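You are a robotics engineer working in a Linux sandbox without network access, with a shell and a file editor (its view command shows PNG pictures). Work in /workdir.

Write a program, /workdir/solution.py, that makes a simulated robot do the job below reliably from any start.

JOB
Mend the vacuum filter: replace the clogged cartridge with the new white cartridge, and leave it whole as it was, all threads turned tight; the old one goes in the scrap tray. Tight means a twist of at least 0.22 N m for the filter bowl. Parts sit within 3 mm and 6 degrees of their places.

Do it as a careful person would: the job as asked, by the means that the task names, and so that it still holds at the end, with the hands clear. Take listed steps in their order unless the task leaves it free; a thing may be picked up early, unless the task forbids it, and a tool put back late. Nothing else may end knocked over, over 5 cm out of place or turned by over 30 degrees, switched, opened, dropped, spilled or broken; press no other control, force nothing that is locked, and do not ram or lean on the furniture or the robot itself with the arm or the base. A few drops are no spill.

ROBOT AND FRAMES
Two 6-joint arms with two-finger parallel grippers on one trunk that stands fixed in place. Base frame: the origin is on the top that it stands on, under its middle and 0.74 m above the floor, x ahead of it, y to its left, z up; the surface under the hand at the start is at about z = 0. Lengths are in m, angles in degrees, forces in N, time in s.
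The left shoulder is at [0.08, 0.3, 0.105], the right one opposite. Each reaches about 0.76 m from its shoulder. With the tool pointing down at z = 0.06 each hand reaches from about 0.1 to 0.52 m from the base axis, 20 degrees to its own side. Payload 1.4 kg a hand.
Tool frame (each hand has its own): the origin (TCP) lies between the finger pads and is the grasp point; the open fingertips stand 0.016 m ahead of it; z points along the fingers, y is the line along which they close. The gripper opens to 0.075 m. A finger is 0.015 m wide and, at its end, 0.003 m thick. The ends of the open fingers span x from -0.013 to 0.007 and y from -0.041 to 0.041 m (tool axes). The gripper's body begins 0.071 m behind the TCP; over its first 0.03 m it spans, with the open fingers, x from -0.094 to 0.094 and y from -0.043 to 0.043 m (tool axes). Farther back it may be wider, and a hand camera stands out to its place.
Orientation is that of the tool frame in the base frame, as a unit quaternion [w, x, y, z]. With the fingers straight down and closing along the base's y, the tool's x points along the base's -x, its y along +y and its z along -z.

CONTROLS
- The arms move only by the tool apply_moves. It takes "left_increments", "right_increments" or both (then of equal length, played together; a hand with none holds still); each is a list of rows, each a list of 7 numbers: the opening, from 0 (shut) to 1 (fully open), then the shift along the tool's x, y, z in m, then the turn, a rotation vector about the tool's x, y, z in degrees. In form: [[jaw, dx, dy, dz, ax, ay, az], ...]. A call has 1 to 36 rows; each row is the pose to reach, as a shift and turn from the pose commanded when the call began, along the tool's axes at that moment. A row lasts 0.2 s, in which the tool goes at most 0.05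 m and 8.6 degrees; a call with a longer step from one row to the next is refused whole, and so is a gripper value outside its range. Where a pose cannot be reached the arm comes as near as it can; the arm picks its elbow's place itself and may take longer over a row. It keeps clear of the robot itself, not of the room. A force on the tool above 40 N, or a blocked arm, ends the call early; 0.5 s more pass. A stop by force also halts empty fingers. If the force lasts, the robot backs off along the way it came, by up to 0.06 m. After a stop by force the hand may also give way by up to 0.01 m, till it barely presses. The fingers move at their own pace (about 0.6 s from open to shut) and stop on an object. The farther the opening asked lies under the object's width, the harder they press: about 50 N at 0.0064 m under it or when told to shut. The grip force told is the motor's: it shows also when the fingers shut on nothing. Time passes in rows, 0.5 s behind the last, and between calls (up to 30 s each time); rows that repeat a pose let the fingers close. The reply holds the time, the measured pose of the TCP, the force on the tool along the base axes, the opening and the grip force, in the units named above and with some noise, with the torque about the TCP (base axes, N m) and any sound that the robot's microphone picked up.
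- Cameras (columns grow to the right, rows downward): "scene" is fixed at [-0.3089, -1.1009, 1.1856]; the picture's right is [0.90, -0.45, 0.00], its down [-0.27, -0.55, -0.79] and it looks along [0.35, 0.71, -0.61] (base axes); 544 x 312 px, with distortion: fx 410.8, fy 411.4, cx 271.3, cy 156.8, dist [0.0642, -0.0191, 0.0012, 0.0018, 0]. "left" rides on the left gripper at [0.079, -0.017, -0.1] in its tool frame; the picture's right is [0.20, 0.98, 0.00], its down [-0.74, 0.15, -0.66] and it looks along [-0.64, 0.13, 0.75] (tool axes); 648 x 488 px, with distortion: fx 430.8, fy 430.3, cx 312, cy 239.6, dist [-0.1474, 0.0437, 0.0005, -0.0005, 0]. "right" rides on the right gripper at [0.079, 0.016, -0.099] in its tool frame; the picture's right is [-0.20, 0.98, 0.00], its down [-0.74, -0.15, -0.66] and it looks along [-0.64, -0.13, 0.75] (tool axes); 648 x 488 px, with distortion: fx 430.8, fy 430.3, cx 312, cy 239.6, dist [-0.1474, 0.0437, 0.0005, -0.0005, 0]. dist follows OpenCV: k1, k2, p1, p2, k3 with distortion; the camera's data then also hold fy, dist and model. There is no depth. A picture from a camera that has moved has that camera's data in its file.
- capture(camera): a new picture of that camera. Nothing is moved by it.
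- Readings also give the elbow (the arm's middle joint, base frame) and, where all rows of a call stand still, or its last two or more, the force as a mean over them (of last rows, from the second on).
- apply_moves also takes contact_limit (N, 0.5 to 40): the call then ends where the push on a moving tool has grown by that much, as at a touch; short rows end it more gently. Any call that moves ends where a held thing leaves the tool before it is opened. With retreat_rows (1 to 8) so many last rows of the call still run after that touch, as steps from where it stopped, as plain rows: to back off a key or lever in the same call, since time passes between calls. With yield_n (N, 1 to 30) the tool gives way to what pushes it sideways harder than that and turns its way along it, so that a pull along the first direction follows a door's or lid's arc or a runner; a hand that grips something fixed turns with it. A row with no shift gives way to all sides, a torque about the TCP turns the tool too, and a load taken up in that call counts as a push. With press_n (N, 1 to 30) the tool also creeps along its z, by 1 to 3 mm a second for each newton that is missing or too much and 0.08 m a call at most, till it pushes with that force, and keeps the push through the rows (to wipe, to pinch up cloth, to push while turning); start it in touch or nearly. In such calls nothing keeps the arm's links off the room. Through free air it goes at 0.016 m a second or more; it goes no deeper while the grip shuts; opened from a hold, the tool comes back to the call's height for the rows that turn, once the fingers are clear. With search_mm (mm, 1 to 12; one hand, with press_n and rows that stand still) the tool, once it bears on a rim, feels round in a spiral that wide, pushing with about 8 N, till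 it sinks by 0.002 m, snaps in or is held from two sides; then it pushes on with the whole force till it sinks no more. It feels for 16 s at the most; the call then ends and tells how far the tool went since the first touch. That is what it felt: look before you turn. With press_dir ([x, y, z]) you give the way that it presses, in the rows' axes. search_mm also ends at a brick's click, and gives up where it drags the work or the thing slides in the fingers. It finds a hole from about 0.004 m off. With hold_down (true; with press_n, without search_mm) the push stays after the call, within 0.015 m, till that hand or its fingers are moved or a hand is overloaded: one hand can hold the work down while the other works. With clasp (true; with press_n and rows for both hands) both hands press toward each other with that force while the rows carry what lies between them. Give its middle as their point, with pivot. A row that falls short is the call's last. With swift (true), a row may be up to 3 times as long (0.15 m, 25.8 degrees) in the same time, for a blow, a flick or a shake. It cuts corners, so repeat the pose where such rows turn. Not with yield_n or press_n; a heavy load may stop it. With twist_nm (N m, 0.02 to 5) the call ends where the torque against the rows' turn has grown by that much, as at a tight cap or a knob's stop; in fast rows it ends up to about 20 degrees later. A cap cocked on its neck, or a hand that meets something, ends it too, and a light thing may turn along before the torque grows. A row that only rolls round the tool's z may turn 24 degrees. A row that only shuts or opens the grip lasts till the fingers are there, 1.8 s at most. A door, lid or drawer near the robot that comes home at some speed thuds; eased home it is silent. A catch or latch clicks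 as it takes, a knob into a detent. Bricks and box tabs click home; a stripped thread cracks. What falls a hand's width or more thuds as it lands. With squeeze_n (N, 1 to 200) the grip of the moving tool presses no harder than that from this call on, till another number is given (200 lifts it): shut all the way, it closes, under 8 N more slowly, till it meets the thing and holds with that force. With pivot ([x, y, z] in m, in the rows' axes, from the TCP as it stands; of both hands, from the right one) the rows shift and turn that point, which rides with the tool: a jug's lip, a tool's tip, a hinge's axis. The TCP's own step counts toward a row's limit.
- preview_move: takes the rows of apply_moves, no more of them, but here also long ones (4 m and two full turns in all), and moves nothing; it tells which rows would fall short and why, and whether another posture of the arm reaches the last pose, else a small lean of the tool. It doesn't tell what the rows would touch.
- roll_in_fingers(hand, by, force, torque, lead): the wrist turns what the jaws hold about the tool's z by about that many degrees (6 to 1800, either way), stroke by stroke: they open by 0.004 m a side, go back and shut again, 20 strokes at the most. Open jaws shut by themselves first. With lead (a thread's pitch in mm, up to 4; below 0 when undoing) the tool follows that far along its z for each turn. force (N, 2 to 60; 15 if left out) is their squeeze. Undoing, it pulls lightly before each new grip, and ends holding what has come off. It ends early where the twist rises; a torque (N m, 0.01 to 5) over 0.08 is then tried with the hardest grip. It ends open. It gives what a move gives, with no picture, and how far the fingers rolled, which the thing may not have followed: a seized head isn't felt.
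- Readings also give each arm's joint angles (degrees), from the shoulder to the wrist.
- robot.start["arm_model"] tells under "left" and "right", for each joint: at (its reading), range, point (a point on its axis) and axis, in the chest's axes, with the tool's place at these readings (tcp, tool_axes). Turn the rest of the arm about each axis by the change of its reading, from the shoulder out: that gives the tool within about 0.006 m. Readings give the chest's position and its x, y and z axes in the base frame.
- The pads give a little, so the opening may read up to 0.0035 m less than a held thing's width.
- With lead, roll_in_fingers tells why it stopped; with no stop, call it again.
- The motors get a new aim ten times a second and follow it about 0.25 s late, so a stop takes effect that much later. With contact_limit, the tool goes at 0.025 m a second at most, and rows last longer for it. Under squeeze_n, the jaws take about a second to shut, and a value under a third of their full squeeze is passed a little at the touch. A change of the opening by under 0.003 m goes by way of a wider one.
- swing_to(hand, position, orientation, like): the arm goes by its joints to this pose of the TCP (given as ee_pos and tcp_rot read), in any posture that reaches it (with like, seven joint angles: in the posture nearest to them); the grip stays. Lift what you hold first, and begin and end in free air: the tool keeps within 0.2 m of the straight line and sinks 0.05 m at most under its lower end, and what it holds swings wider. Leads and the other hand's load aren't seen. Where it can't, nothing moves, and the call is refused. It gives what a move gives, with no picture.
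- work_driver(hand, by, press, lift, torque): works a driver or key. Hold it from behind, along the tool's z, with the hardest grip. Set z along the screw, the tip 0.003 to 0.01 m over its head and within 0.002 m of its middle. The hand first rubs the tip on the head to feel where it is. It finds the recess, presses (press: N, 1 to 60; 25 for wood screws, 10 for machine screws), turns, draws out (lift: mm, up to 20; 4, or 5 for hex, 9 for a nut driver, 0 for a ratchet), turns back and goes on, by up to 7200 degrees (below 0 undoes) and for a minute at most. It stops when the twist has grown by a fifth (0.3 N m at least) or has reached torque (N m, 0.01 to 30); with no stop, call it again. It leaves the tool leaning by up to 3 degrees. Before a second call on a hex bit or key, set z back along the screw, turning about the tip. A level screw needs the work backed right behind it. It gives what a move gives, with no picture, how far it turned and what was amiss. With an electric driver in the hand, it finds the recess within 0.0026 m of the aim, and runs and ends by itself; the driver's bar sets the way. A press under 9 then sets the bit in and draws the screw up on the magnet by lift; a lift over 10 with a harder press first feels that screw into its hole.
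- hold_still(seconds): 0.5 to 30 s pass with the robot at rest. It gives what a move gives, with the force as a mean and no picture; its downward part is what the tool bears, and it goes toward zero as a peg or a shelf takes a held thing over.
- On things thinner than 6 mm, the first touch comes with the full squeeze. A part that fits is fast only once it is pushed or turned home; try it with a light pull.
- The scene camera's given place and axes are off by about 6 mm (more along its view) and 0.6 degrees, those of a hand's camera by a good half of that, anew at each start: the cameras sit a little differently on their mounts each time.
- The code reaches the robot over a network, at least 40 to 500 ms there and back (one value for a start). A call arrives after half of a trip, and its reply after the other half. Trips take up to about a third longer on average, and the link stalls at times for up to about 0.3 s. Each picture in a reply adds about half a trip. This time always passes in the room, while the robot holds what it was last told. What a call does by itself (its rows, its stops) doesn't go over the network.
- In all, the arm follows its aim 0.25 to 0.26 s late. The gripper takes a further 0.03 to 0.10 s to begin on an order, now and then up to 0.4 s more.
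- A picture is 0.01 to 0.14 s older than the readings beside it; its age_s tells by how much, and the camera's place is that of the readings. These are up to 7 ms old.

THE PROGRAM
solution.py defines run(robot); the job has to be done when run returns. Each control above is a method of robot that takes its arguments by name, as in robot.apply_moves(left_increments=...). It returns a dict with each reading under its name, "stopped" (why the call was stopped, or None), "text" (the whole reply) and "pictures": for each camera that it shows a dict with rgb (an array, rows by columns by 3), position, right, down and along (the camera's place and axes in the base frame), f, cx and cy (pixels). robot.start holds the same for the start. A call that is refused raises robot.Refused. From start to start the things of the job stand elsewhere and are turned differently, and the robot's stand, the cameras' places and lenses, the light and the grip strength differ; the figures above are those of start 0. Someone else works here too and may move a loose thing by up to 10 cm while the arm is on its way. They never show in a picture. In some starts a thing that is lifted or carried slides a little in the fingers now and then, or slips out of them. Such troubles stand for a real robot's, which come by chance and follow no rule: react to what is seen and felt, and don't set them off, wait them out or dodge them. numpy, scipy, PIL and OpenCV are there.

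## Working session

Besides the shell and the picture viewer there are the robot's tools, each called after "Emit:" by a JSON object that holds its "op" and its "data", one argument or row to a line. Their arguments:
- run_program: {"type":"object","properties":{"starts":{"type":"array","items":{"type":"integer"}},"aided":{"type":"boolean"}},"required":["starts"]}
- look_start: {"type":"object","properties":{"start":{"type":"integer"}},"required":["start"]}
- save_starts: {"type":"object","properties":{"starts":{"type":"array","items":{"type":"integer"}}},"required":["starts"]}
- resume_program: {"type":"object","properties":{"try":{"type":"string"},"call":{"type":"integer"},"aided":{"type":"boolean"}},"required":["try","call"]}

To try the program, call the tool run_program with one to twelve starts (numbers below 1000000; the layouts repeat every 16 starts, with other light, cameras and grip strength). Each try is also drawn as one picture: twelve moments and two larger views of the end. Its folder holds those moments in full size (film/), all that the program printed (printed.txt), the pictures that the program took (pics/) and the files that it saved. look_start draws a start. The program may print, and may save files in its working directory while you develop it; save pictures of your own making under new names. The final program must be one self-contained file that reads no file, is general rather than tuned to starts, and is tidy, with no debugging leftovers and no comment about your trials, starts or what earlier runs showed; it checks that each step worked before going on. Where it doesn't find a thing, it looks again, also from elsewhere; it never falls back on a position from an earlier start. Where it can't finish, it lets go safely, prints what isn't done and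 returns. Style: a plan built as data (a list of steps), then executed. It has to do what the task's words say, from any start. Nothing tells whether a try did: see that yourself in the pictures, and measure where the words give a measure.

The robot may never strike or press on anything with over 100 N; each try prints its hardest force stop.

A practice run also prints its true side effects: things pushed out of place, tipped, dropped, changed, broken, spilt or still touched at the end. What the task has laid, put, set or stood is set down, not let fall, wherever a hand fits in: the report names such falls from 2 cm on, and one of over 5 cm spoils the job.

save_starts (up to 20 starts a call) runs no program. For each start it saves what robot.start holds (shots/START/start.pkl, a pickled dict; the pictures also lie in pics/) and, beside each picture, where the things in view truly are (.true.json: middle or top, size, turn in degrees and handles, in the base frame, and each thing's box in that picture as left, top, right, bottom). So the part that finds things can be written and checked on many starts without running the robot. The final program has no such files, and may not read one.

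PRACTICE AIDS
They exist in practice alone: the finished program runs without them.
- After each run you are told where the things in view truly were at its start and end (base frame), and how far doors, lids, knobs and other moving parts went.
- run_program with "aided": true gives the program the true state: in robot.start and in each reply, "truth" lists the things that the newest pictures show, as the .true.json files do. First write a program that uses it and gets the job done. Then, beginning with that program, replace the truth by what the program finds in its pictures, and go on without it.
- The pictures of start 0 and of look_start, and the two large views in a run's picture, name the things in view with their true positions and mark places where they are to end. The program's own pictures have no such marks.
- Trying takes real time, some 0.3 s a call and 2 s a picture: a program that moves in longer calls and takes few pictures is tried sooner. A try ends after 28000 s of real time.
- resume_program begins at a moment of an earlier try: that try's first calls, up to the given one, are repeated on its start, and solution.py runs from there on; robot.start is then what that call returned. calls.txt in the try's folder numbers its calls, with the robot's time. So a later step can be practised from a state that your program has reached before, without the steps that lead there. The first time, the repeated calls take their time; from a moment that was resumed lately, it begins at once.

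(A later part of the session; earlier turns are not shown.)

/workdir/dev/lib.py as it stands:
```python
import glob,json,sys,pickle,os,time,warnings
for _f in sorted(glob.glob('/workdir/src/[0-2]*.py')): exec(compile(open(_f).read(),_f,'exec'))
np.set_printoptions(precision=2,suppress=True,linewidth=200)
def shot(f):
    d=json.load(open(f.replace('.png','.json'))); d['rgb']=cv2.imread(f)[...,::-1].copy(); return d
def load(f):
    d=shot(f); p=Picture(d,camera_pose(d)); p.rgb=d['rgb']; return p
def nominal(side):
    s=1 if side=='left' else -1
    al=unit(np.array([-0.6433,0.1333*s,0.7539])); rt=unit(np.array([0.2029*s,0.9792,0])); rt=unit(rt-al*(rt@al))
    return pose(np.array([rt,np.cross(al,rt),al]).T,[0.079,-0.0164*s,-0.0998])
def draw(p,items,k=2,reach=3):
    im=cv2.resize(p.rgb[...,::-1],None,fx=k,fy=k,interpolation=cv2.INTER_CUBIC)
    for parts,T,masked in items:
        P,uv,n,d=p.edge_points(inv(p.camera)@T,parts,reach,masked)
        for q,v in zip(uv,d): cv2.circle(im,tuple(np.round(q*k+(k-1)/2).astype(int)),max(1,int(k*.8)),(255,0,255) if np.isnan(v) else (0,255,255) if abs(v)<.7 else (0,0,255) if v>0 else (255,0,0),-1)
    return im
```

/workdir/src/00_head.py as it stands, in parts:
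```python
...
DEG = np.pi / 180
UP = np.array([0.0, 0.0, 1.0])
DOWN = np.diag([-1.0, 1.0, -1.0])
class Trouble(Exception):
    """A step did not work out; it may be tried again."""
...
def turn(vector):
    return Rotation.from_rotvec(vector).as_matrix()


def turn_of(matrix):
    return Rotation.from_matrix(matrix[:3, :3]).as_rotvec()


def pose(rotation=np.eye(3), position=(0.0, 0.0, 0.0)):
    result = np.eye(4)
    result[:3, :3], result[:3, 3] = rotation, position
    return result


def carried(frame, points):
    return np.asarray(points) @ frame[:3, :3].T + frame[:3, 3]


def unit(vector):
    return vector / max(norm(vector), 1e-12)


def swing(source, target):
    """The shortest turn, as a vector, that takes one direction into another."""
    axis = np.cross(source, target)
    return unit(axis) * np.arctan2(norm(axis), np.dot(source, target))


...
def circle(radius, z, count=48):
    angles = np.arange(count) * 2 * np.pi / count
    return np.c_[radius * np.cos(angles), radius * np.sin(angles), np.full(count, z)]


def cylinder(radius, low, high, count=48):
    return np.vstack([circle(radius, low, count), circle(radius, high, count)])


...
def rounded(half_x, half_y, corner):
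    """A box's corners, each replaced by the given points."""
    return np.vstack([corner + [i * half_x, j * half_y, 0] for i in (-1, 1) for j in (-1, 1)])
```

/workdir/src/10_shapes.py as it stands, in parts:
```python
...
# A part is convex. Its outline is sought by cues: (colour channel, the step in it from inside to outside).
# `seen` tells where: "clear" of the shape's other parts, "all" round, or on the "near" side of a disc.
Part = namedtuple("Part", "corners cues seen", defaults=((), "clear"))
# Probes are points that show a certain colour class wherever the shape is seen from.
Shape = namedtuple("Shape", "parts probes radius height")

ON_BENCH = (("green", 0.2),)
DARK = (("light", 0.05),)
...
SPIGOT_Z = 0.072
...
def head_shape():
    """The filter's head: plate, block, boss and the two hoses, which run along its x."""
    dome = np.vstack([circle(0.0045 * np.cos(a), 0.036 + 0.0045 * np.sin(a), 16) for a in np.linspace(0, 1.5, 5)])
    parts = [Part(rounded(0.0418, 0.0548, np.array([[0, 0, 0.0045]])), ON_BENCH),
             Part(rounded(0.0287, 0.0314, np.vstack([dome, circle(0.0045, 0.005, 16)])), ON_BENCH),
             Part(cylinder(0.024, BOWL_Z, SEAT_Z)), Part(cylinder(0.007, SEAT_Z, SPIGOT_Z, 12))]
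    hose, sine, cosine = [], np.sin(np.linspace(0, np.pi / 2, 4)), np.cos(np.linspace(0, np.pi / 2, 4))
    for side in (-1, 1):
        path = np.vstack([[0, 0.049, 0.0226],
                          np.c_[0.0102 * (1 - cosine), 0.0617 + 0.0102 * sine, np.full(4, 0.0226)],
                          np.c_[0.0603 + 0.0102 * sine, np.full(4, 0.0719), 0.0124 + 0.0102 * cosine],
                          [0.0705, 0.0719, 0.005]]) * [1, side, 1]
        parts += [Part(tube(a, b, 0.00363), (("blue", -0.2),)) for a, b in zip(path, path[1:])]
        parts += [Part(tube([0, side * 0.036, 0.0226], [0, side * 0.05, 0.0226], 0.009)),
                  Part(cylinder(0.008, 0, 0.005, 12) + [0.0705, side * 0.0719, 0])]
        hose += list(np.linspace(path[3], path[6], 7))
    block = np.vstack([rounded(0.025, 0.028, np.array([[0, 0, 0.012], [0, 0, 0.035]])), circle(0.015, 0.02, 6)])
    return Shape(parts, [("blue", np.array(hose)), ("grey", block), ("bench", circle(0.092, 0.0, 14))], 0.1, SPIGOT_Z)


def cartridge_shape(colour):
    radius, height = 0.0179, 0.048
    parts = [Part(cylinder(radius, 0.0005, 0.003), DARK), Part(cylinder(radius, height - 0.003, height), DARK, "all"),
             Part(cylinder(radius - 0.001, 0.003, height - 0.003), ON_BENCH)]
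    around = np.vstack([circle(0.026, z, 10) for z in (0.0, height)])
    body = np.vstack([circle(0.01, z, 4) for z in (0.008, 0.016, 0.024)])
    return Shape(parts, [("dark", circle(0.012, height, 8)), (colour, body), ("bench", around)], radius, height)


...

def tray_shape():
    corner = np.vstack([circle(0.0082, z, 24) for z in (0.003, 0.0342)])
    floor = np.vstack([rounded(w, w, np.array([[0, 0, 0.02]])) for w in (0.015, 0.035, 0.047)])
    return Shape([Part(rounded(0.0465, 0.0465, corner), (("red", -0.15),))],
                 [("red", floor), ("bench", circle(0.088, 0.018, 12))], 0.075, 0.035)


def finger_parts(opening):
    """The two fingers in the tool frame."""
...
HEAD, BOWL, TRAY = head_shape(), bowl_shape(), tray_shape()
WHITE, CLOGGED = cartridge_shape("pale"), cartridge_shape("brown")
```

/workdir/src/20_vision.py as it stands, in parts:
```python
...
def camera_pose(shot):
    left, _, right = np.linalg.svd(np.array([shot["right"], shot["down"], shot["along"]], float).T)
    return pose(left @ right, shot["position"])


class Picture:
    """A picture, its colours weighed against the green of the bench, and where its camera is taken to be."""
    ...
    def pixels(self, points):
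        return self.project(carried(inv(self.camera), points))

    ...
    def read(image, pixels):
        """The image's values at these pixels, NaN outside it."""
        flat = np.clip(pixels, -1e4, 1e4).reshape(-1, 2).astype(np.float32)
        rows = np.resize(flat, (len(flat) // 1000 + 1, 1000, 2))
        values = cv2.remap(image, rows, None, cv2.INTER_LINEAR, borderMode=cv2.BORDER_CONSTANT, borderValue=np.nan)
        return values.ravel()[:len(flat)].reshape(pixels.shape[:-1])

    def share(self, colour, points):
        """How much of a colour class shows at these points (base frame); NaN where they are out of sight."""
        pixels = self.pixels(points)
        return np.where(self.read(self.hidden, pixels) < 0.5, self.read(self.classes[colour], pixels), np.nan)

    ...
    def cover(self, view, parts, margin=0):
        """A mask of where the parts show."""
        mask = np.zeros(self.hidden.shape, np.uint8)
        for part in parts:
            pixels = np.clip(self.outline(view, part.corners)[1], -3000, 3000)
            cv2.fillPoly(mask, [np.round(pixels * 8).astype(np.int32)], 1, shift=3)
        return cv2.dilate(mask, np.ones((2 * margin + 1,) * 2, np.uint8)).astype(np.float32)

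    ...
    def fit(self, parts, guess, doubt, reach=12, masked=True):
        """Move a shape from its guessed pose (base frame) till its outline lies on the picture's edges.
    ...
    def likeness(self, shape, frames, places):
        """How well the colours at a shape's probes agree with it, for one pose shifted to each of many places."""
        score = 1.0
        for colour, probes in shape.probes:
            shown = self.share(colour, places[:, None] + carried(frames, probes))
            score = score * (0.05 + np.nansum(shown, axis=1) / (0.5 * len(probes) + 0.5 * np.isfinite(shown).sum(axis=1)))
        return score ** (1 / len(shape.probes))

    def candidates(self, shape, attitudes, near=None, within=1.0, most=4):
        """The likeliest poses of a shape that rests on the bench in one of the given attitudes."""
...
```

```bash
cd /workdir; python - <<'E'
s=open('src/00_head.py').read()
s=s.replace("    return Rotation.from_rotvec(vector).as_matrix()","    return cv2.Rodrigues(np.array(vector, float))[0]")
open('src/00_head.py','w').write(s)
s=open('src/10_shapes.py').read()
a=s.index('def cartridge_shape'); b=s.index('def tray_shape')
s=s[:a]+'''def cartridge_shape(name, colour):
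    radius, height = 0.018, 0.048
    parts = [Part(cylinder(radius, 0.0003, 0.003), DARK),
             Part(cylinder(radius, height - 0.003, height), DARK + (("red", 0.08),) * (colour == "brown"), "all"),
             Part(cylinder(0.0173, 0.003, height - 0.003), ON_BENCH)]
    around = np.vstack([circle(0.026, z, 10) for z in (0.0, height)])
    body = np.vstack([circle(0.01, z, 4) for z in (0.008, 0.016, 0.024)])
    return Shape(name, parts, [("dark", circle(0.012, height, 8)), (colour, body), ("bench", around)], radius, height)


def bowl_shape():
    radius, height, ring = 0.027, 0.068, 0.014
    glass = np.vstack([cylinder(radius, ring, height - 0.001), circle(radius - 0.0007, height)])
    parts = [Part(cylinder(0.0283, 0.0003, ring), DARK, "all"),
             Part(circle(0.0241, ring), (("light", -0.06),), "near"),
             Part(circle(0.0241, 0.0003), (("light", -0.06),), "far"),
             Part(glass, (("green", 0.1), ("light", -0.04)))]
    around = np.vstack([circle(0.038, z, 10) for z in (0.0, height)])
    probes = [("dark", circle(0.026, 0.007, 12)), ("haze", circle(0.015, height, 8)), ("bench", around)]
    return Shape("bowl", parts, probes, radius, height)


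'''+s[b:]
s=s.replace('"Shape", "parts probes radius height"','"Shape", "name parts probes radius height"')
s=s.replace('''    return Shape(parts, [("blue", np.array(hose)), ("grey", block), ("bench", circle(0.092, 0.0, 14))], 0.1, SPIGOT_Z)''','''    probes = [("blue", np.array(hose)), ("grey", block), ("bench", circle(0.092, 0.0, 14))]
    return Shape("filter", parts, probes, 0.1, SPIGOT_Z)''')
s=s.replace('return Shape([Part(rounded(0.0465','return Shape("scrap tray", [Part(rounded(0.0465')
s=s.replace('cartridge_shape("pale"), cartridge_shape("brown")','cartridge_shape("white cartridge", "pale"), cartridge_shape("clogged cartridge", "brown")')
s=s.replace('on the "near" side of a disc','on the "near" or "far" side of a disc')
open('src/10_shapes.py','w').write(s)
E
cat > src/25_arm.py <<'E'
# ------------------------------------------------------------------------------------------------------------ arm

FULL_OPENING = 0.075
TRAVEL_Z = 0.16
CROSSBAR_ROW = 0.84
Load = namedtuple("Load", "shape grip")


class Arm:
    """One arm. Its poses are the readings, put right by what its camera has shown."""

    def __init__(self, robot, side):
        self.robot, self.side = robot, side
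        model = robot.start["arm_model"][side]
        chest = pose(np.array(robot.start["chest axes"], float).T, robot.start["chest position"])
        moving = np.ptp(model["range"], axis=1) > 0
        self.axes = np.array([unit(chest[:3, :3] @ axis) for axis in np.array(model["axis"])[moving]])
        self.points = carried(chest, np.array(model["point"])[moving])
        self.limits = (np.array(model["range"]) - np.array(model["at"])[:, None])[moving].T * DEG
        self.rest = chest @ pose(nearest_rotation(np.array(model["tool_axes"]).T), model["tcp"])
        self.take(robot.start)
        self.jaw = min(1.0, self.opening / FULL_OPENING)
        self.given_mount = inv(self.measured) @ camera_pose(robot.start["pictures"][side])
        self.mount, self.mount_merit = self.given_mount, 0
        self.slant, self.shift = np.eye(3), np.zeros(3)
        self.load = None

    def take(self, reply):
        w, x, y, z = reply[f"{self.side}_tcp_rot"]
        self.measured = pose(Rotation.from_quat([x, y, z, w]).as_matrix(), reply[f"{self.side}_ee_pos"])
        self.opening = float(reply[f"{self.side}_grip_width"])
        self.force = np.array(reply[f"{self.side}_wrist_force"], float)
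        self.torque = np.array(reply[f"{self.side}_torque"], float)

    @property
    def tool(self):
        return pose(self.slant @ self.measured[:3, :3], self.measured[:3, 3] + self.shift)

    def place_of(self, tool):
        """A pose as seen from the arm's foot: bearing, distance, height, lean (sideways, inward) and roll."""
        x, y, _ = tool[:3, 3] - self.points[0]
        bearing = np.arctan2(y, x)
        local = turn(-bearing * UP) @ tool[:3, :3]
        lean = swing(-UP, local[:, 2])
        return np.r_[bearing, np.hypot(x, y), tool[2, 3], lean[:2], turn_of(turn(-lean) @ local @ DOWN)[2]]

    def pose_at(self, place):
        heading = turn(place[0] * UP)
        return pose(heading @ turn([*place[3:5], 0]) @ turn(place[5] * UP) @ DOWN,
                    heading @ [place[1], 0, place[2]] + self.points[0] * [1, 1, 0])

    def posture(self, position, roll=0.0, lean=0.0):
        """The pose at a position with the fingers down, leaning outward and rolled from the arm's heading."""
        return self.pose_at([*self.place_of(pose(DOWN, position))[:3], 0, -lean, roll])

    def reaches(self, tool, margin=2 * DEG):
        """Whether the joints can bring the tool to a pose with some room to spare."""
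        target = pose(self.slant.T @ tool[:3, :3], tool[:3, 3] - self.shift)
        place, joints = self.place_of(target), np.zeros(len(self.axes))
        joints[0], joints[-1] = place[0] * self.axes[0, 2], place[5] * self.axes[-1, 2]
        for _ in range(25):
            frame, axes, points = np.eye(4), [], []
            for axis, point, angle in zip(self.axes, self.points, joints):
                axes.append(frame[:3, :3] @ axis)
                points.append(carried(frame, point))
                rotation = turn(axis * angle)
                frame = frame @ pose(rotation, point - rotation @ point)
            frame = frame @ self.rest
            miss = np.r_[(target - frame)[:3, 3], 0.2 * turn_of(target[:3, :3] @ frame[:3, :3].T)]
            if norm(miss) < 3e-4:
                return True
            slopes = np.c_[np.cross(axes, frame[:3, 3] - points), 0.2 * np.array(axes)].T
            step = np.linalg.solve(slopes.T @ slopes + 1e-4 * np.eye(len(joints)), slopes.T @ miss)
            joints = np.clip(joints + step / max(1, norm(step) / 0.6), self.limits[0] + margin, self.limits[1] - margin)
        return False

    def play(self, poses, **options):
        """Run through poses, one a row. Returns why the robot stopped early, if it did."""
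        origin, heading = self.tool, self.measured[:3, :3]
        for first in range(0, len(poses), 20):
            batch = poses[first:first + 20]
            rows = [[self.jaw, *(heading.T @ (each - origin)[:3, 3]), *(turn_of(inv(origin) @ each) / DEG)]
                    for each in batch]
            reply = self.robot.apply_moves(**{f"{self.side}_increments": np.array(rows).tolist()}, **options)
            self.take(reply)
            if reply["stopped"]:
                return reply["stopped"]
            origin, heading = batch[-1], self.slant.T @ batch[-1][:3, :3]
        return None

    def move(self, target, step=0.02, turn_step=7 * DEG, **options):
        """Go to a pose, swinging round the arm's foot."""
        start, end = self.place_of(self.tool), self.place_of(target)
        span = end - start
        length = norm([span[0] * max(start[1], end[1]), span[1], span[2]])
        angle = np.hypot(span[0] + span[5], norm(span[3:5]) + abs(span[0]) * norm(start[3:5]))
        count = int(np.ceil(max(length / step, angle / turn_step, 0.1)))
        paces = np.r_[0.4, np.ones(count - 1), 0.6] if count > 2 else np.ones(count)
        return self.play([self.pose_at(start + span * share) for share in np.cumsum(paces) / paces.sum()], **options)

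    def go(self, target, within=0.003, step=0.02, **options):
        """Move through free air till the pose is reached."""
        for _ in range(4):
            stopped = self.move(target, step, **options)
            if stopped:
                raise Trouble(f"the {self.side} hand was stopped on its way: {stopped}")
            miss = inv(self.tool) @ target
            if norm(miss[:3, 3]) + 0.04 * norm(turn_of(miss)) < within:
                return

    def over(self, target):
        """The pose at travelling height over another one, leaning as little as the arm allows."""
        place = self.place_of(target)
        for lean in np.arange(0, 46, 3) * DEG:
            above = self.pose_at([place[0], place[1], TRAVEL_Z, 0, -lean, place[5]])
            if self.reaches(above):
                return above
        return None

    def rise(self):
        if self.tool[2, 3] < TRAVEL_Z - 0.008:
            above = self.over(self.tool)
            self.go(pose(position=(TRAVEL_Z - self.tool[2, 3]) * UP) @ self.tool if above is None else above, 0.008)

    def travel(self, target, within=0.003):
        """Go up, across and down to a pose."""
        if norm((target - self.tool)[:2, 3]) > 0.015 or norm(turn_of(inv(self.tool) @ target)) > 20 * DEG:
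            self.rise()
            if target[2, 3] < TRAVEL_Z - 0.015:
                self.go(self.over(target), 0.01)
        self.go(target, within)

    def set_jaw(self, opening, **options):
        self.jaw = min(1.0, opening / FULL_OPENING)
        self.play([self.tool], **options)

    def viewpoint(self, point):
        """A pose at travelling height from which the camera sees a point clear of the fingers."""
        sight = unit(np.array([-0.5, -self.mount[1, 3] * 4, 1.0]))
        for lean in np.arange(0, 31, 6) * DEG:
            for roll in np.array([0, 40, -40, 80, -80]) * DEG:
                tool = self.posture([point[0], point[1], TRAVEL_Z], roll, lean)
                for _ in range(3):
                    eye, ray = (tool @ self.mount)[:3, 3], tool[:3, :3] @ sight
                    tool = self.posture(tool[:3, 3] + point - eye - ray * (point[2] - eye[2]) / ray[2], roll, lean)
                if self.place_of(tool)[1] > 0.15 and self.reaches(tool):
                    return tool
        return None

    def look(self):
        """Take a picture; find in it the camera's seat by the fingers, or how the load sits in them."""
        shot = self.robot.capture(camera=self.side)["pictures"][self.side]
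        self.measured = camera_pose(shot) @ inv(self.given_mount)
        picture, fingers = Picture(shot, self.given_mount), finger_parts(self.opening)
        picture.hidden[int(CROSSBAR_ROW * len(picture.hidden)):] = 1
        if self.load is None:
            match = picture.fit(fingers, np.eye(4), [0.004] * 3 + [0.6 * DEG] * 3, 25)
            if match.count * match.share > self.mount_merit:
                self.mount, self.mount_merit = inv(match.pose) @ self.given_mount, match.count * match.share
        picture.camera = self.tool @ self.mount
        picture.hidden = np.maximum(picture.hidden, picture.cover(inv(self.mount), fingers, 3))
        if self.load is not None:
            self.measure_load(picture)
            picture.hidden = np.maximum(picture.hidden,
                                        picture.cover(inv(self.mount) @ self.load.grip, self.load.shape.parts, 3))
        return picture

    def measure_load(self, picture):
        shape, grip = self.load
        doubt = [0.004, 0.0007, 0.004, 1 * DEG, 4 * DEG, 1e-4]
        best = picture.fit(shape.parts, self.tool @ grip, doubt, 12, masked=False)
        self.load = Load(shape, inv(self.tool) @ best.pose)
        return best

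    def level(self, picture, found, height):
        """Put the readings right by a thing that is known to stand upright at a height. Returns its pose."""
        tcp = self.tool[:3, 3]
        rotation = turn(swing(found[:3, 2], UP))
        change = pose(rotation, tcp - rotation @ tcp)
        lift = (height - (change @ found)[2, 3]) * UP
        self.slant, self.shift = rotation @ self.slant, self.shift + lift
        picture.camera = pose(position=lift) @ change @ picture.camera
        return pose(position=lift) @ change @ found

    def carrying(self, position, roll):
        """The tool's pose that holds the load upright with its foot at a position."""
        tool = self.posture(position, roll)
        rotation = turn(swing((tool @ self.load.grip)[:3, 2], UP)) @ tool[:3, :3]
        return pose(rotation, position - rotation @ self.load.grip[:3, 3])


E
python - <<'E'
s=open('/workdir/src/00_head.py').read()
s=s.replace('''def pose(rotation''','''def nearest_rotation(matrix):
    left, _, right = np.linalg.svd(matrix)
    return left @ right


def pose(rotation''')
open('/workdir/src/00_head.py','w').write(s)
s=open('/workdir/src/20_vision.py').read()
s=s.replace('''    left, _, right = np.linalg.svd(np.array([shot["right"], shot["down"], shot["along"]], float).T)
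    return pose(left @ right, shot["position"])''','''    return pose(nearest_rotation(np.array([shot["right"], shot["down"], shot["along"]], float).T), shot["position"])''')
open('/workdir/src/20_vision.py','w').write(s)
E
cat > dev/t4.py <<'E'
exec(open('dev/lib.py').read())
class R: start=pickle.load(open('shots/0/start.pkl','rb'))
for side in ('left','right'):
    a=Arm(R,side); print(a.place_of(a.tool),abs(a.pose_at(a.place_of(a.tool))-a.tool).max(),a.given_mount[:3,3])
    t=time.time()
    for z in (.032,.085,.14,.16):
        for roll in (0,60,-100):
            print(z,roll,''.join('#' if a.reaches(a.pose_at([0.3,r,z,0,0,roll*DEG])) else '.' for r in np.arange(.06,.54,.02)))
    print(time.time()-t)
    for p in ((.15,.2),(.13,-.07),(.3,.15),(.42,.0),(.34,-.15),(.26,.38),(.15,.05)):
        v=a.viewpoint(np.r_[p,.02]); print(p,None if v is None else (v[:3,3],a.place_of(v)*[1/DEG,1,1,1/DEG,1/DEG,1/DEG]))
E
python dev/t4.py
```

```text
[-0.01  0.34  0.13 -0.    0.    0.01] 5.551115123125783e-16 [ 0.08 -0.02 -0.1 ]
0.032 0 ####################....
0.032 60 #####################...
0.032 -100 #######################.
0.085 0 ###################.....
0.085 60 ####################....
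0.085 -100 .####################...
0.14 0 ..#############.........
0.14 60 ...#############........
0.14 -100 .....############.......
0.16 0 .....########...........
0.16 60 ......########..........
0.16 -100 .......########.........
0.5791041851043701
(0.15, 0.2) (array([0.03, 0.14, 0.16]), array([-100.06,    0.16,    0.16,    0.  ,  -24.  ,    0.  ]))
(0.13, -0.07) (array([ 0.12, -0.01,  0.16]), array([-79.24,   0.32,   0.16,   0.  ,  -6.  ,   0.  ]))
(0.3, 0.15) (array([0.26, 0.17, 0.16]), array([-31.87,   0.24,   0.16,   0.  ,  -0.  ,   0.  ]))
(0.42, 0.0) (array([0.36, 0.05, 0.16]), array([-39.84,   0.39,   0.16,   0.  , -12.  ,  -0.  ]))
(0.34, -0.15) (array([ 0.29, -0.06,  0.16]), array([-58.22,   0.43,   0.16,  -0.  , -18.  ,   0.  ]))
(0.26, 0.38) (array([0.22, 0.36, 0.16]), array([21.98,  0.17,  0.16,  0.  , -0.  ,  0.  ]))
(0.15, 0.05) (array([0.14, 0.09, 0.16]), array([-70.06,   0.22,   0.16,   0.  ,  -0.  ,   0.  ]))
[ 0.01  0.34  0.13  0.   -0.   -0.01] 4.440892098500626e-16 [ 0.08  0.02 -0.1 ]
0.032 0 ####################....
0.032 60 #####################...
0.032 -100 #######################.
0.085 0 ###################.....
0.085 60 ####################....
0.085 -100 .####################...
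0.14 0 ..#############.........
0.14 60 ...#############........
0.14 -100 .....############.......
0.16 0 .....########...........
0.16 60 ......########..........
0.16 -100 .......########.........
0.5738942623138428
(0.15, 0.2) (array([0.18, 0.15, 0.16]), array([ 74.95,   0.47,   0.16,   0.  , -12.  ,  80.  ]))
(0.13, -0.07) (array([ 0.12, -0.11,  0.16]), array([72.92,  0.2 ,  0.16,  0.  , -0.  ,  0.  ]))
(0.3, 0.15) (array([0.25, 0.06, 0.16]), array([ 62.03,   0.41,   0.16,  -0.  , -18.  ,   0.  ]))
(0.42, 0.0) (array([ 0.36, -0.05,  0.16]), array([ 39.83,   0.39,   0.16,  -0.  , -12.  ,  -0.  ]))
(0.34, -0.15) (array([ 0.3 , -0.17,  0.16]), array([28.06,  0.28,  0.16,  0.  , -0.  ,  0.  ]))
(0.26, 0.38) None
(0.15, 0.05) (array([ 0.14, -0.01,  0.16]), array([75.53,  0.3 ,  0.16, -0.  , -6.  , -0.  ]))
```

```bash
cd /workdir; python - <<'E'
s=open('src/25_arm.py').read()
s=s.replace("TRAVEL_Z = 0.16","TRAVEL_Z = 0.155")
s=s.replace('''            for roll in np.array([0, 40, -40, 80, -80]) * DEG:
                tool = self.posture([point[0], point[1], TRAVEL_Z], roll, lean)
                for _ in range(3):
                    eye, ray = (tool @ self.mount)[:3, 3], tool[:3, :3] @ sight
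                    tool = self.posture(tool[:3, 3] + point - eye - ray * (point[2] - eye[2]) / ray[2], roll, lean)
                if self.place_of(tool)[1] > 0.15 and self.reaches(tool):
                    return tool
''','''            for roll in np.array([0, 35, -35, 70, -70, 100, -100]) * DEG:
                tool = self.posture([point[0], point[1], TRAVEL_Z], roll, lean)
                for _ in range(4):
                    eye, ray = (tool @ self.mount)[:3, 3], tool[:3, :3] @ sight
                    miss = point - eye - ray * (point[2] - eye[2]) / ray[2]
                    tool = self.posture(tool[:3, 3] + miss, roll, lean)
                if norm(miss) < 0.015 and self.place_of(tool)[1] > 0.14 and self.reaches(tool):
                    return tool
''')
a=s.index('    def carrying')
s=s[:a]+'''    def holding(self, grip, foot, roll, most_lean=0.0):
        """The tool's pose that has a thing, gripped so, as upright as the arm allows; None if it leans too much."""
        plumb = self.posture(foot, roll)
        rotation = turn(swing((plumb @ grip)[:3, 2], UP)) @ plumb[:3, :3]
        across = np.cross(unit((foot - self.points[0]) * [1, 1, 0]), UP)
        for lean in np.arange(0, most_lean + 1e-6, DEG):
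            leaning = turn(across * lean) @ rotation
            tool = pose(leaning, foot - leaning @ grip[:3, 3])
            if self.reaches(tool, DEG):
                return tool
        return None


'''
open('src/25_arm.py','w').write(s)

s=open('src/20_vision.py').read()
s=s.rstrip('\n')+'''

    def find(self, shape, attitudes, near=None, within=1.0):
        """The pose of a shape that rests on the bench, or None."""
        doubt = [0.01, 0.01, 0.01, 3 * DEG, 3 * DEG, 8 * DEG if len(attitudes) > 1 else 1e-4]
        matches = [self.fit(shape.parts, guess, doubt, 16) for guess in self.candidates(shape, attitudes, near, within)]
        matches = [match for match in matches if match.share > 0.6 and match.count > 30
                   and self.likeness(shape, match.pose, np.zeros((1, 3)))[0] > 0.48]
        return max(matches, key=lambda match: match.share * match.count).pose if matches else None


'''
open('src/20_vision.py','w').write(s)
E
cat > src/30_job.py <<'E'
# ------------------------------------------------------------------------------------------------------------ job

LOOKOUTS = [(0.28, 0.16), (0.24, 0.0), (0.27, 0.34), (0.38, 0.05), (0.17, 0.12), (0.3, -0.15), (0.15, -0.08),
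            (0.4, 0.25), (0.42, -0.12), (0.2, -0.25), (0.2, 0.42)]
ATTITUDES = {HEAD.name: [pose(turn(UP * angle * DEG)) for angle in range(0, 360, 12)],
             TRAY.name: [pose(turn(UP * angle * DEG)) for angle in range(0, 90, 15)]}
GRIP_HEIGHT = {BOWL.name: 0.036, WHITE.name: 0.03, CLOGGED.name: 0.03}
STROKE = 160 * DEG
SQUEEZE_N = 30


def grip_on(shape):
    """Where an upright thing's foot lies in the tool frame when it is gripped from above."""
    return pose(DOWN, GRIP_HEIGHT[shape.name] * UP)


class Job:
    def __init__(self, robot):
        self.arms = [Arm(robot, "left"), Arm(robot, "right")]
        self.arm = self.main = self.arms[0]
        self.last_seen = {}
        self.picture = None

    @property
    def axis(self):
        return self.last_seen[HEAD.name][:3, 3]

    def use(self, arm):
        """Change hands; the one that has been at work goes back to its own side."""
        if arm is not self.arm:
            self.arm.rise()
            self.arm.go(self.arm.over(self.arm.pose_at([0, 0.24, 0, 0, 0, 0])), 0.01, 0.03)
            self.arm = arm

    def look_at(self, point):
        """Take a picture of a point on the bench; False if no hand can."""
        for arm in [self.arm] + [arm for arm in self.arms if arm is not self.arm and self.arm.load is None]:
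            viewpoint = arm.viewpoint(np.r_[point[:2], 0.02])
            if viewpoint is not None:
                self.use(arm)
                arm.travel(viewpoint, 0.01)
                self.picture = arm.look()
                return True
        return False

    def spot(self, shape, near=None, within=1.0):
        found = self.picture.find(shape, ATTITUDES.get(shape.name, [pose()]), near, within)
        if found is not None:
            self.last_seen[shape.name] = found
        return found

    def search(self, shape):
        """Find a thing on the bench, beginning where it was last seen."""
        points = list(LOOKOUTS)
        if shape.name in self.last_seen:
            last = self.last_seen[shape.name][:2, 3]
            points = [last] + sorted(points, key=lambda point: norm(point - last))
        for point in points:
            if self.look_at(point):
                for other in (WHITE, TRAY):
                    if other is not shape:
                        self.spot(other)
                if self.spot(shape) is not None:
                    return self.last_seen[shape.name]
        raise Trouble(f"the {shape.name} is nowhere to be seen")

    def see_head(self):
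        """Take a picture and put the filter's place and the arm's readings right by it."""
        self.picture = self.arm.look()
        doubt = [0.003, 0.003, 0.002, 1 * DEG, 1 * DEG, 1 * DEG]
        match = self.picture.fit(HEAD.parts, self.last_seen[HEAD.name], doubt, 14)
        found = match.pose if match.share > 0.6 and match.count > 50 else self.spot(HEAD, self.axis, 0.04)
        if found is None:
            raise Trouble("the filter cannot be made out")
        self.last_seen[HEAD.name] = self.arm.level(self.picture, found, 0.0)

    def face_filter(self):
        self.use(self.main)
        self.arm.travel(self.arm.viewpoint(self.axis + 0.02 * UP), 0.005)
        self.see_head()

    def on_head(self, shape, height):
        """A thing's pose if the last picture shows it on the filter, else None."""
        doubt = [0.002, 0.002, 0.004, 1.5 * DEG, 1.5 * DEG, 1e-4]
        match = self.picture.fit(shape.parts, pose(position=self.axis + height * UP), doubt, 8)
        return match

    def shut_on(self, shape, grip):
        arm = self.arm
        arm.set_jaw(0, squeeze_n=SQUEEZE_N)
        if abs(arm.opening - 2 * shape.radius + 0.0015) > 0.004:
            raise Trouble(f"the fingers did not close on the {shape.name}")
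        arm.load = Load(shape, grip)

    def let_go(self, room=0.016):
        arm = self.arm
        arm.load = None
        arm.set_jaw(arm.opening + room)

    def lower(self, target, force, slack=0.003):
        """Go down to a pose, gently; a touch on the way ends it. Tells whether the pose was reached."""
        for _ in range(3):
            if not self.arm.move(target, 0.004, contact_limit=force) or norm((target - self.arm.tool)[:3, 3]) < slack:
                return True
        return False

    def crowding(self, shape, foot, tool):
        """How much of the room that the open fingers need is not seen to be free."""
        x, y, z = np.meshgrid([-0.012, 0.0, 0.008], [0.01, 0.016, 0.022, 0.028], [0.018, 0.006])
        finger = np.c_[x.ravel(), shape.radius + y.ravel(), z.ravel()]
        points = carried(tool, np.vstack([finger, finger * [1, -1, 1]]))
        own = self.picture.cover(inv(self.picture.camera) @ pose(position=foot), shape.parts, 3)
        free = np.where(self.picture.read(own, self.picture.pixels(points)) > 0.5, np.nan,
                        self.picture.share("bench", points))
        return 1 - np.nan_to_num(free, nan=0.8).mean()

    def best_roll(self, arm, shape, foot):
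        """The roll at which a hand reaches an upright thing with the most room for its fingers, or None."""
        costs = {}
        for roll in np.arange(-100, 101, 20) * DEG:
            tool = arm.holding(grip_on(shape), foot, roll)
            if tool is not None and arm.holding(grip_on(shape), foot + 0.045 * UP, roll, 8 * DEG) is not None:
                costs[roll] = self.crowding(shape, foot, tool) + 0.03 * abs(roll)
        return min(costs, key=costs.get) if costs else None

    def pick_up(self, shape):
        """Take a thing from the bench with the main hand; what lies beyond its reach is first brought nearer."""
        foot = self.search(shape)[:3, 3] * [1, 1, 0]
        if self.best_roll(self.main, shape, foot) is None:
            self.use(next(arm for arm in self.arms if arm is not self.main))
            self.take_standing(shape)
            self.set_aside()
        self.use(self.main)
        self.take_standing(shape)

    def take_standing(self, shape):
        arm, grip = self.arm, grip_on(shape)
        arm.set_jaw(FULL_OPENING)
        foot = arm.level(self.picture, self.search(shape), 0.0)[:3, 3]
        roll = self.best_roll(arm, shape, foot)
        if roll is None or arm is not self.arm:
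            raise Trouble(f"the {shape.name} is out of reach")
        arm.set_jaw(2 * shape.radius + 0.022)
        arm.travel(arm.holding(grip, foot + (shape.height - grip[2, 3] + 0.032) * UP, roll, 20 * DEG))
        for _ in range(4):
            self.picture = arm.look()
            found = self.spot(shape, foot, 0.03)
            if found is None:
                raise Trouble(f"the {shape.name} is no longer where it was")
            found = arm.level(self.picture, found, 0.0)
            foot, sitting = found[:3, 3], inv(arm.tool) @ found
            if norm((sitting - grip)[:3, 3] * [1, 1, 0.6]) < 0.002:
                break
            target = arm.holding(grip, foot, roll, 6 * DEG)
            if target is None:
                raise Trouble(f"the {shape.name} is out of reach")
            if sitting[2, 3] > shape.height:
                arm.go(pose(position=(arm.tool - target)[2, 3] * 0.7 * UP) @ target)
            if not self.lower(target, 12):
                raise Trouble(f"something is in the way of the fingers beside the {shape.name}")
        self.shut_on(shape, pose(DOWN, sitting[:3, 3] * [1, 0, 1]))
        arm.go(pose(position=0.03 * UP) @ arm.tool, 0.01, 0.01)
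        self.picture = arm.look()

    def set_down(self, foot, roll):
        arm = self.arm
        arm.travel(arm.holding(arm.load.grip, foot + 0.05 * UP, roll, 20 * DEG))
        self.picture = arm.look()
        shape = arm.load.shape
        arm.go(arm.holding(arm.load.grip, foot + 0.008 * UP, roll, 6 * DEG), step=0.01)
        self.lower(arm.holding(arm.load.grip, foot - 0.006 * UP, roll, 6 * DEG), 5, 0.009)
        self.last_seen[shape.name] = pose(position=foot)
        self.let_go()
        arm.go(pose(position=0.055 * UP) @ arm.tool, 0.01)

    def free_place(self):
        """A place that the last picture shows to be clear all round, and that the hands can reach."""
        x, y = np.meshgrid(np.arange(0.15, 0.4, 0.01), np.arange(-0.15, 0.3, 0.01))
        places = np.c_[x.ravel(), y.ravel(), np.zeros(x.size)]
        around = np.vstack([circle(radius, 0.0, int(500 * radius)) for radius in np.arange(0.006, 0.06, 0.008)])
        free = self.picture.share("bench", places[:, None] + around)
        cost = np.nan_to_num(1 - free, nan=0.03).mean(axis=1) + 0.02 * norm(places - self.axis, axis=1)
        for index in cost.argsort()[:40]:
            if cost[index] < 0.02 and all(0.17 < arm.place_of(pose(DOWN, places[index]))[1] < 0.38
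                                          for arm in {self.arm, self.main}):
                return places[index]
        return None

    def set_aside(self):
        points = [self.axis[:2] * [0.6, 0.8]] if self.arm is self.main else [(0.23, -0.02)]
        for point in points + LOOKOUTS:
            place = self.free_place() if self.look_at(point) else None
            if place is not None:
                return self.set_down(place, 0.0)
        raise Trouble("there is no free place on the bench")

    def over_head(self, grip, height, roll):
        tool = self.arm.holding(grip, self.axis + height * UP, roll, 12 * DEG)
        if tool is None:
            raise Trouble("the filter is out of reach")
        return tool

    def straddle(self, shape, height, roll):
        """Bring the open fingers down round a thing on the filter."""
        arm, grip = self.arm, grip_on(shape)
        arm.set_jaw(2 * shape.radius + 0.02)
        arm.travel(self.over_head(grip, height + shape.height - grip[2, 3] + 0.026, 0.0))
        self.see_head()
        if not self.lower(self.over_head(grip, height, 0.0), 12):
            raise Trouble(f"something is in the way of the fingers beside the {shape.name}")
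        self.see_head()
        arm.go(self.over_head(grip, height, roll), 0.001)

    def lift_off(self, height):
        """Draw the load up along the filter's axis till its foot is at a height."""
        arm = self.arm
        roll = arm.place_of(arm.tool)[5]
        if not self.lower(self.over_head(arm.load.grip, height, roll), 15):
            raise Trouble(f"the {arm.load.shape.name} does not come off")

    def line_up(self, height, within):
        """Hold the load over the filter, on its axis as the camera shows them both."""
        arm = self.arm
        for _ in range(6):
            self.see_head()
            target = self.over_head(arm.load.grip, height, 0.0)
            miss = (target - arm.tool) @ arm.load.grip
            if norm(miss[:2, 3]) < within and norm(miss[:3, 2]) < 1 * DEG and abs(miss[2, 3]) < 0.003:
                return
            arm.go(target, 0.0012, 0.01)

    def find_filter(self):
        self.search(HEAD)
        self.main = min(self.arms, key=lambda arm: norm(arm.points[0] - self.axis))
        self.face_filter()

    def unscrew_bowl(self):
        arm, grip, height = self.arm, grip_on(BOWL), BOWL_Z
        self.face_filter()
        self.straddle(BOWL, height, -STROKE / 2)
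        for _ in range(12):
            self.shut_on(BOWL, grip)
            height += PITCH * STROKE / (2 * np.pi)
            arm.move(self.over_head(grip, height, STROKE / 2), turn_step=8 * DEG)
            before = arm.tool
            arm.move(pose(position=0.005 * UP) @ before, 0.003)
            if (arm.tool - before)[2, 3] > 0.003:
                return self.lift_off(SEAT_Z + WHITE.height + 0.012)
            arm.move(pose(position=-0.005 * UP) @ arm.tool)
            self.let_go()
            arm.go(self.over_head(grip, height, -STROKE / 2), 0.001)
        raise Trouble("the bowl does not come free")

    def park_bowl(self):
        self.set_aside()

    def scrap_clogged(self):
        self.face_filter()
        self.straddle(CLOGGED, SEAT_Z, 0.0)
        self.shut_on(CLOGGED, grip_on(CLOGGED))
        self.lift_off(SPIGOT_Z + 0.015)
        self.set_down(self.search(TRAY)[:3, 3] * [1, 1, 0] + TRAY_FLOOR_Z * UP, 0.0)

    def fit_white(self):
        self.pick_up(WHITE)
        arm = self.arm
        self.face_filter()
        arm.travel(self.over_head(arm.load.grip, SPIGOT_Z + 0.02, 0.0))
        self.line_up(SPIGOT_Z + 0.006, 0.0006)
        self.lower(self.over_head(arm.load.grip, SEAT_Z - 0.005, 0.0), 8, 0.007)
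        self.see_head()
        self.let_go()
        self.face_filter()

    def screw_bowl_on(self):
        self.pick_up(BOWL)
        arm = self.arm
        self.face_filter()
        arm.travel(self.over_head(arm.load.grip, SEAT_Z + WHITE.height + 0.012, 0.0))
        self.line_up(SEAT_Z + WHITE.height + 0.008, 0.0015)
        self.lower(self.over_head(arm.load.grip, SEAT_Z + 0.01, 0.0), 10)
        self.line_up(SEAT_Z + 0.006, 0.0006)
        self.lower(self.over_head(arm.load.grip, BOWL_Z, 0.0), 5, 0.008)
        self.see_head()


PLAN = [("find the filter", Job.find_filter), ("unscrew the bowl", Job.unscrew_bowl), ("park", Job.park_bowl),
        ("scrap", Job.scrap_clogged), ("white", Job.fit_white), ("bowl on", Job.screw_bowl_on)]


def run(robot):
    job = Job(robot)
    for name, action in PLAN:
        print(name)
        action(job)
E
cat > dev/hooks.py <<'E'

# ---- development hooks
import sys, pickle, traceback
np.set_printoptions(precision=1, suppress=True, linewidth=220)
class Spy:
    def __init__(s, robot): s.r=robot; s.start=robot.start; s.n=0; s.truth=robot.start.get('truth'); s.log=[]
    def _c(s,name,**k):
        s.n+=1; r=getattr(s.r,name)(**k)
        if r.get('truth'): s.truth=r['truth']
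        return r
    def capture(s,**k): return s._c('capture',**k)
    def apply_moves(s,**k):
        r=s._c('apply_moves',**k); side='left' if 'left_increments' in k else 'right'; rows=k[side+'_increments']
        ex=[l for l in r['text'].split('\n') if not l.startswith(('right','chest','left_','time')) and l.strip()]
        print('  #%d %s t%.0f %dr'%(s.n,side[0],r['time'],len(rows)),'j%.2f'%rows[-1][0],np.array(rows[-1][1:4])*1000,np.array(rows[-1][4:]),{a:b for a,b in k.items() if 'incr' not in a} or '','p',np.array(r[side+'_ee_pos'])*1000,'F',r[side+'_wrist_force'],'Tz',r[side+'_torque'][2],'w%.1f'%(r[side+'_grip_width']*1000),'q4 %.0f q6 %.0f'%(r[side+'_joint angles'][4],r[side+'_joint angles'][6]),' '.join(ex)[:170])
        return r
    def __getattr__(s,name): return lambda **k: s._c(name,**k)
def _true(spy,name):
    for x in spy.truth or []:
        if name in x['name'] and 'centre' in x: return (np.array(x['centre'])*1000).astype(int).tolist(),x['yaw'],x['tilt']
_look=Arm.look; _level=Arm.level; _ml=Arm.measure_load; _fit=Picture.fit; _find=Picture.find
def look(self):
    p=_look(self); spy=self.robot
    print('  #%d look'%spy.n,self.side[0],'tool',self.tool[:3,3]*1000,'mount',(self.mount-self.given_mount)[:3,3]*1000,int(self.mount_merit),*[(n[0],_true(spy,n)) for n in ('white','bowl','clog') if spy.truth and _true(spy,n)])
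    spy.log.append(dict(n=spy.n,side=self.side,measured=self.measured.copy(),tool=self.tool,mount=self.mount.copy(),opening=self.opening,load=None if self.load is None else (self.load.shape.name,self.load.grip.copy()),truth=spy.truth))
    return p
def level(self,picture,found,height):
    r=_level(self,picture,found,height)
    print('     level ->',r[:3,3]*1000,'yaw %.1f'%(turn_of(r)[2]/DEG),'slant',turn_of(self.slant)/DEG,'shift',self.shift[2:]*1000,'last fit %.2f %d'%picture.lastfit[1:])
    self.robot.log[-1].update(found=r.copy(),slant=self.slant.copy(),shift=self.shift.copy(),fit=picture.lastfit[1:])
    return r
def fit(self,*a,**k):
    self.lastfit=_fit(self,*a,**k); return self.lastfit
def ml(self,picture):
    r=_ml(self,picture); g=self.load.grip
    print('     load',self.load.shape.name[:5],g[:3,3]*1000,turn_of(g[:3,:3]@DOWN)/DEG,'fit %.2f %d'%picture.lastfit[1:],'foot',(self.tool@g)[:3,3]*1000)
    return r
def find(self,shape,*a,**k):
    r=_find(self,shape,*a,**k)
    if r is not None: print('     found',shape.name[:6],r[:3,3]*1000,turn_of(r)/DEG)
    return r
Arm.look=look; Arm.level=level; Arm.measure_load=ml; Picture.fit=fit; Picture.find=find
_run=run
def run(robot):
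    spy=Spy(robot)
    try: _run(spy)
    except Exception: traceback.print_exc(file=sys.stdout)
    pickle.dump(spy.log,open('log.pkl','wb'))
    sys.stdout.flush()
    print('\n'*0+'.'*10)
E
cat > build.sh <<'E'
#!/bin/bash
cd /workdir
cat src/*.py > solution.py
for f in "$@"; do cat dev/$f.py >> solution.py; done
python -m py_compile solution.py && wc -l solution.py
E
chmod +x build.sh; ./build.sh hooks; python dev/t4.py | grep "^("
```

```text
896 solution.py
(0.15, 0.2) None
(0.13, -0.07) (array([ 0.12, -0.01,  0.15]), array([-79.19,   0.32,   0.15,  -0.  ,  -6.  ,   0.  ]))
(0.3, 0.15) (array([0.27, 0.17, 0.15]), array([-31.8 ,   0.24,   0.15,   0.  ,  -0.  ,   0.  ]))
(0.42, 0.0) (array([0.36, 0.05, 0.15]), array([-39.79,   0.39,   0.15,  -0.  , -12.  ,  -0.  ]))
(0.34, -0.15) (array([ 0.29, -0.07,  0.15]), array([-58.17,   0.43,   0.15,  -0.  , -18.  ,  -0.  ]))
(0.26, 0.38) (array([0.22, 0.37, 0.15]), array([22.07,  0.18,  0.15,  0.  , -0.  ,  0.  ]))
(0.15, 0.05) (array([0.14, 0.09, 0.15]), array([-69.99,   0.23,   0.15,   0.  ,  -0.  ,   0.  ]))
(0.15, 0.2) (array([0.12, 0.14, 0.15]), array([ 82.62,   0.44,   0.15,  -0.  , -12.  , -35.  ]))
(0.13, -0.07) (array([ 0.12, -0.11,  0.15]), array([72.84,  0.2 ,  0.15,  0.  , -0.  ,  0.  ]))
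(0.3, 0.15) (array([0.31, 0.09, 0.15]), array([ 57.51,   0.47,   0.15,   0.  , -12.  ,  70.  ]))
(0.42, 0.0) (array([ 0.36, -0.05,  0.15]), array([ 39.79,   0.39,   0.15,  -0.  , -12.  ,   0.  ]))
(0.34, -0.15) (array([ 0.31, -0.17,  0.15]), array([28.  ,  0.28,  0.15,  0.  , -0.  ,  0.  ]))
(0.26, 0.38) None
(0.15, 0.05) (array([0.11, 0.06, 0.15]), array([  81.65,    0.37,    0.15,    0.  ,   -0.  , -100.  ]))
```

Emit:
{"op": "run_program", "data": {
  "starts": [0],
  "aided": true
}}

```text
start 0: the program ran to its end; ended at 266 s after 161 calls; force stops 0; side effects: none; picture: runs/008_start0/film.png
truly, at the start (base frame, m): white cartridge middle [0.2, 0.012, 0.024], turned -123.0 degrees; filter bowl middle [0.32, 0.1, 0.074], turned -90.0 degrees; clogged cartridge middle [0.32, 0.1, 0.076], turned -90.0 degrees; scrap tray top [0.263, 0.241, 0.004], turned -85.0 degrees; red cap middle [0.31, 0.395, 0.008], turned -180.0 degrees; scrap tray middle [0.263, 0.241, 0.018], turned -85.0 degrees; blue plug middle [0.37, 0.454, 0.008], turned -90.0 degrees; suction cup pack middle [0.18, -0.26, 0.018], turned -80.0 degrees; leaflet middle [0.58, 0.092, 0.133], turned -86.0 degrees; blue plug middle [0.37, 0.542, 0.008], turned -90.0 degrees; blue lead middle [0.254, 0.498, 0.003]; black plug middle [0.37, 0.59, 0.008], turned -90.0 degrees; black lead middle [0.254, 0.634, 0.003]; black plug middle [0.37, 0.678, 0.008], turned -90.0 degrees
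truly, at the end (base frame, m): white cartridge middle [0.32, 0.1, 0.076], turned -98.0 degrees; filter bowl middle [0.135, -0.064, 0.034], turned -176.0 degrees; suction cup pack middle [0.18, -0.26, 0.018], turned -80.0 degrees; scrap tray middle [0.263, 0.241, 0.018], turned -85.0 degrees; leaflet middle [0.58, 0.092, 0.133], turned -86.0 degrees
3 l t255 1r j1.00 [-2.6  4.9  0. ] [ 0.   0.1 -0.7]  p [142.3  -0.8 155.5] F [-1.4, 3.1, -1.7] Tz 0.04 w75.1 q4 82 q6 -1 left joints allow a turn about the tool's z of: [120.0, -120.0]
  #154 look l tool [143.    0.4 154.9] mount [4.4 0.1 1. ] 196 ('w', ([320, 100, 76], -98.0, 0)) ('b', ([135, -64, 34], -176.0, 0)) ('c', ([260, 240, 28], -69.0, 0))
     found bowl [156.  -50.3  -2.9] [ 0.1 -2.3  0. ]
     level -> [149.6 -50.6   0. ] yaw 0.0 slant [-2.5 -0.1  0.1] shift [2.9] last fit 0.00 0
  #155 l t257 1r j1.00 [0. 0. 0.] [-0. -0. -0.]  p [142.7   0.  155. ] F [0.1, -0.8, 2.6] Tz -0.03 w75.1 q4 82 q6 -1 left joints allow a turn about the tool's z of: [120.0, -120.0]
  #156 l t259 4r j1.00 [-50.3  -6.8   5.7] [-2.2 -0.6  1.3]  p [148.5 -52.1 153. ] F [-0.6, 6.7, -2.7] Tz -0.06 w75.1 q4 86 q6 0 left joints allow a turn about the tool's z of: [120.0, -120.0]
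  #157 l t260 4r j1.00 [ 4.9  1.  55.7] [-0.1  6.2 -0. ]  p [151.1 -49.8  98.1] F [-1.9, 7.8, -1.5] Tz 0.01 w75.1 q4 81 q6 0 left joints allow a turn about the tool's z of: [120.0, -120.0]
  #158 look l tool [151.8 -48.9 100.5] mount [4.4 0.1 1. ] 196 ('w', ([320, 100, 76], -98.0, 0)) ('b', ([135, -64, 34], -176.0, 0)) ('c', ([260, 240, 28], -69.0, 0))
     found bowl [150.4 -49.6   4. ] [ 0.5  0.2 -0. ]
     level -> [150.7 -50.4   0. ] yaw -0.0 slant [-3.  -0.3  0.1] shift [-1.1] last fit 0.00 0
  #159 l t262 1r j1.00 [-2.1 -1.6 18.1] [ 0.2  0.3 -0.3]  p [150.1 -50.8  80.2] F [0.0, 1.9, 0.8] Tz -0.03 w75.1 q4 78 q6 0 left joints allow a turn about the tool's z of: [120.0, -120.0]
  #160 l t265 12r j1.00 [-2.1  0.3 43.1] [-0.  -0.2  0.1] {'contact_limit': 12} p [150.7 -50.4  35.4] F [0.1, -2.8, 0.7] Tz -0.07 w75.1 q4 68 q6 0 left joints allow a turn about the tool's z of: [120.0, -120.0]
  #161 look l tool [151.2 -49.4  33.9] mount [4.3 0.1 0.8] 211 ('w', ([320, 100, 76], -98.0, 0)) ('b', ([135, -64, 34], -176.0, 0)) ('c', ([260, 240, 28], -69.0, 0))
Traceback (most recent call last):
  File "solution.py", line 892, in run
    try: _run(spy)
         ~~~~^^^^^
  File "solution.py", line 846, in run
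    action(job)
    ~~~~~~^^^^^
  File "solution.py", line 827, in screw_bowl_on
    self.pick_up(BOWL)
    ~~~~~~~~~~~~^^^^^^
  File "solution.py", line 685, in pick_up
    self.take_standing(shape)
    ~~~~~~~~~~~~~~~~~~^^^^^^^
  File "solution.py", line 700, in take_standing
    raise Trouble(f"the {shape.name} is no longer where it was")
<run_path>.Trouble: the bowl is no longer where it was
..........
```

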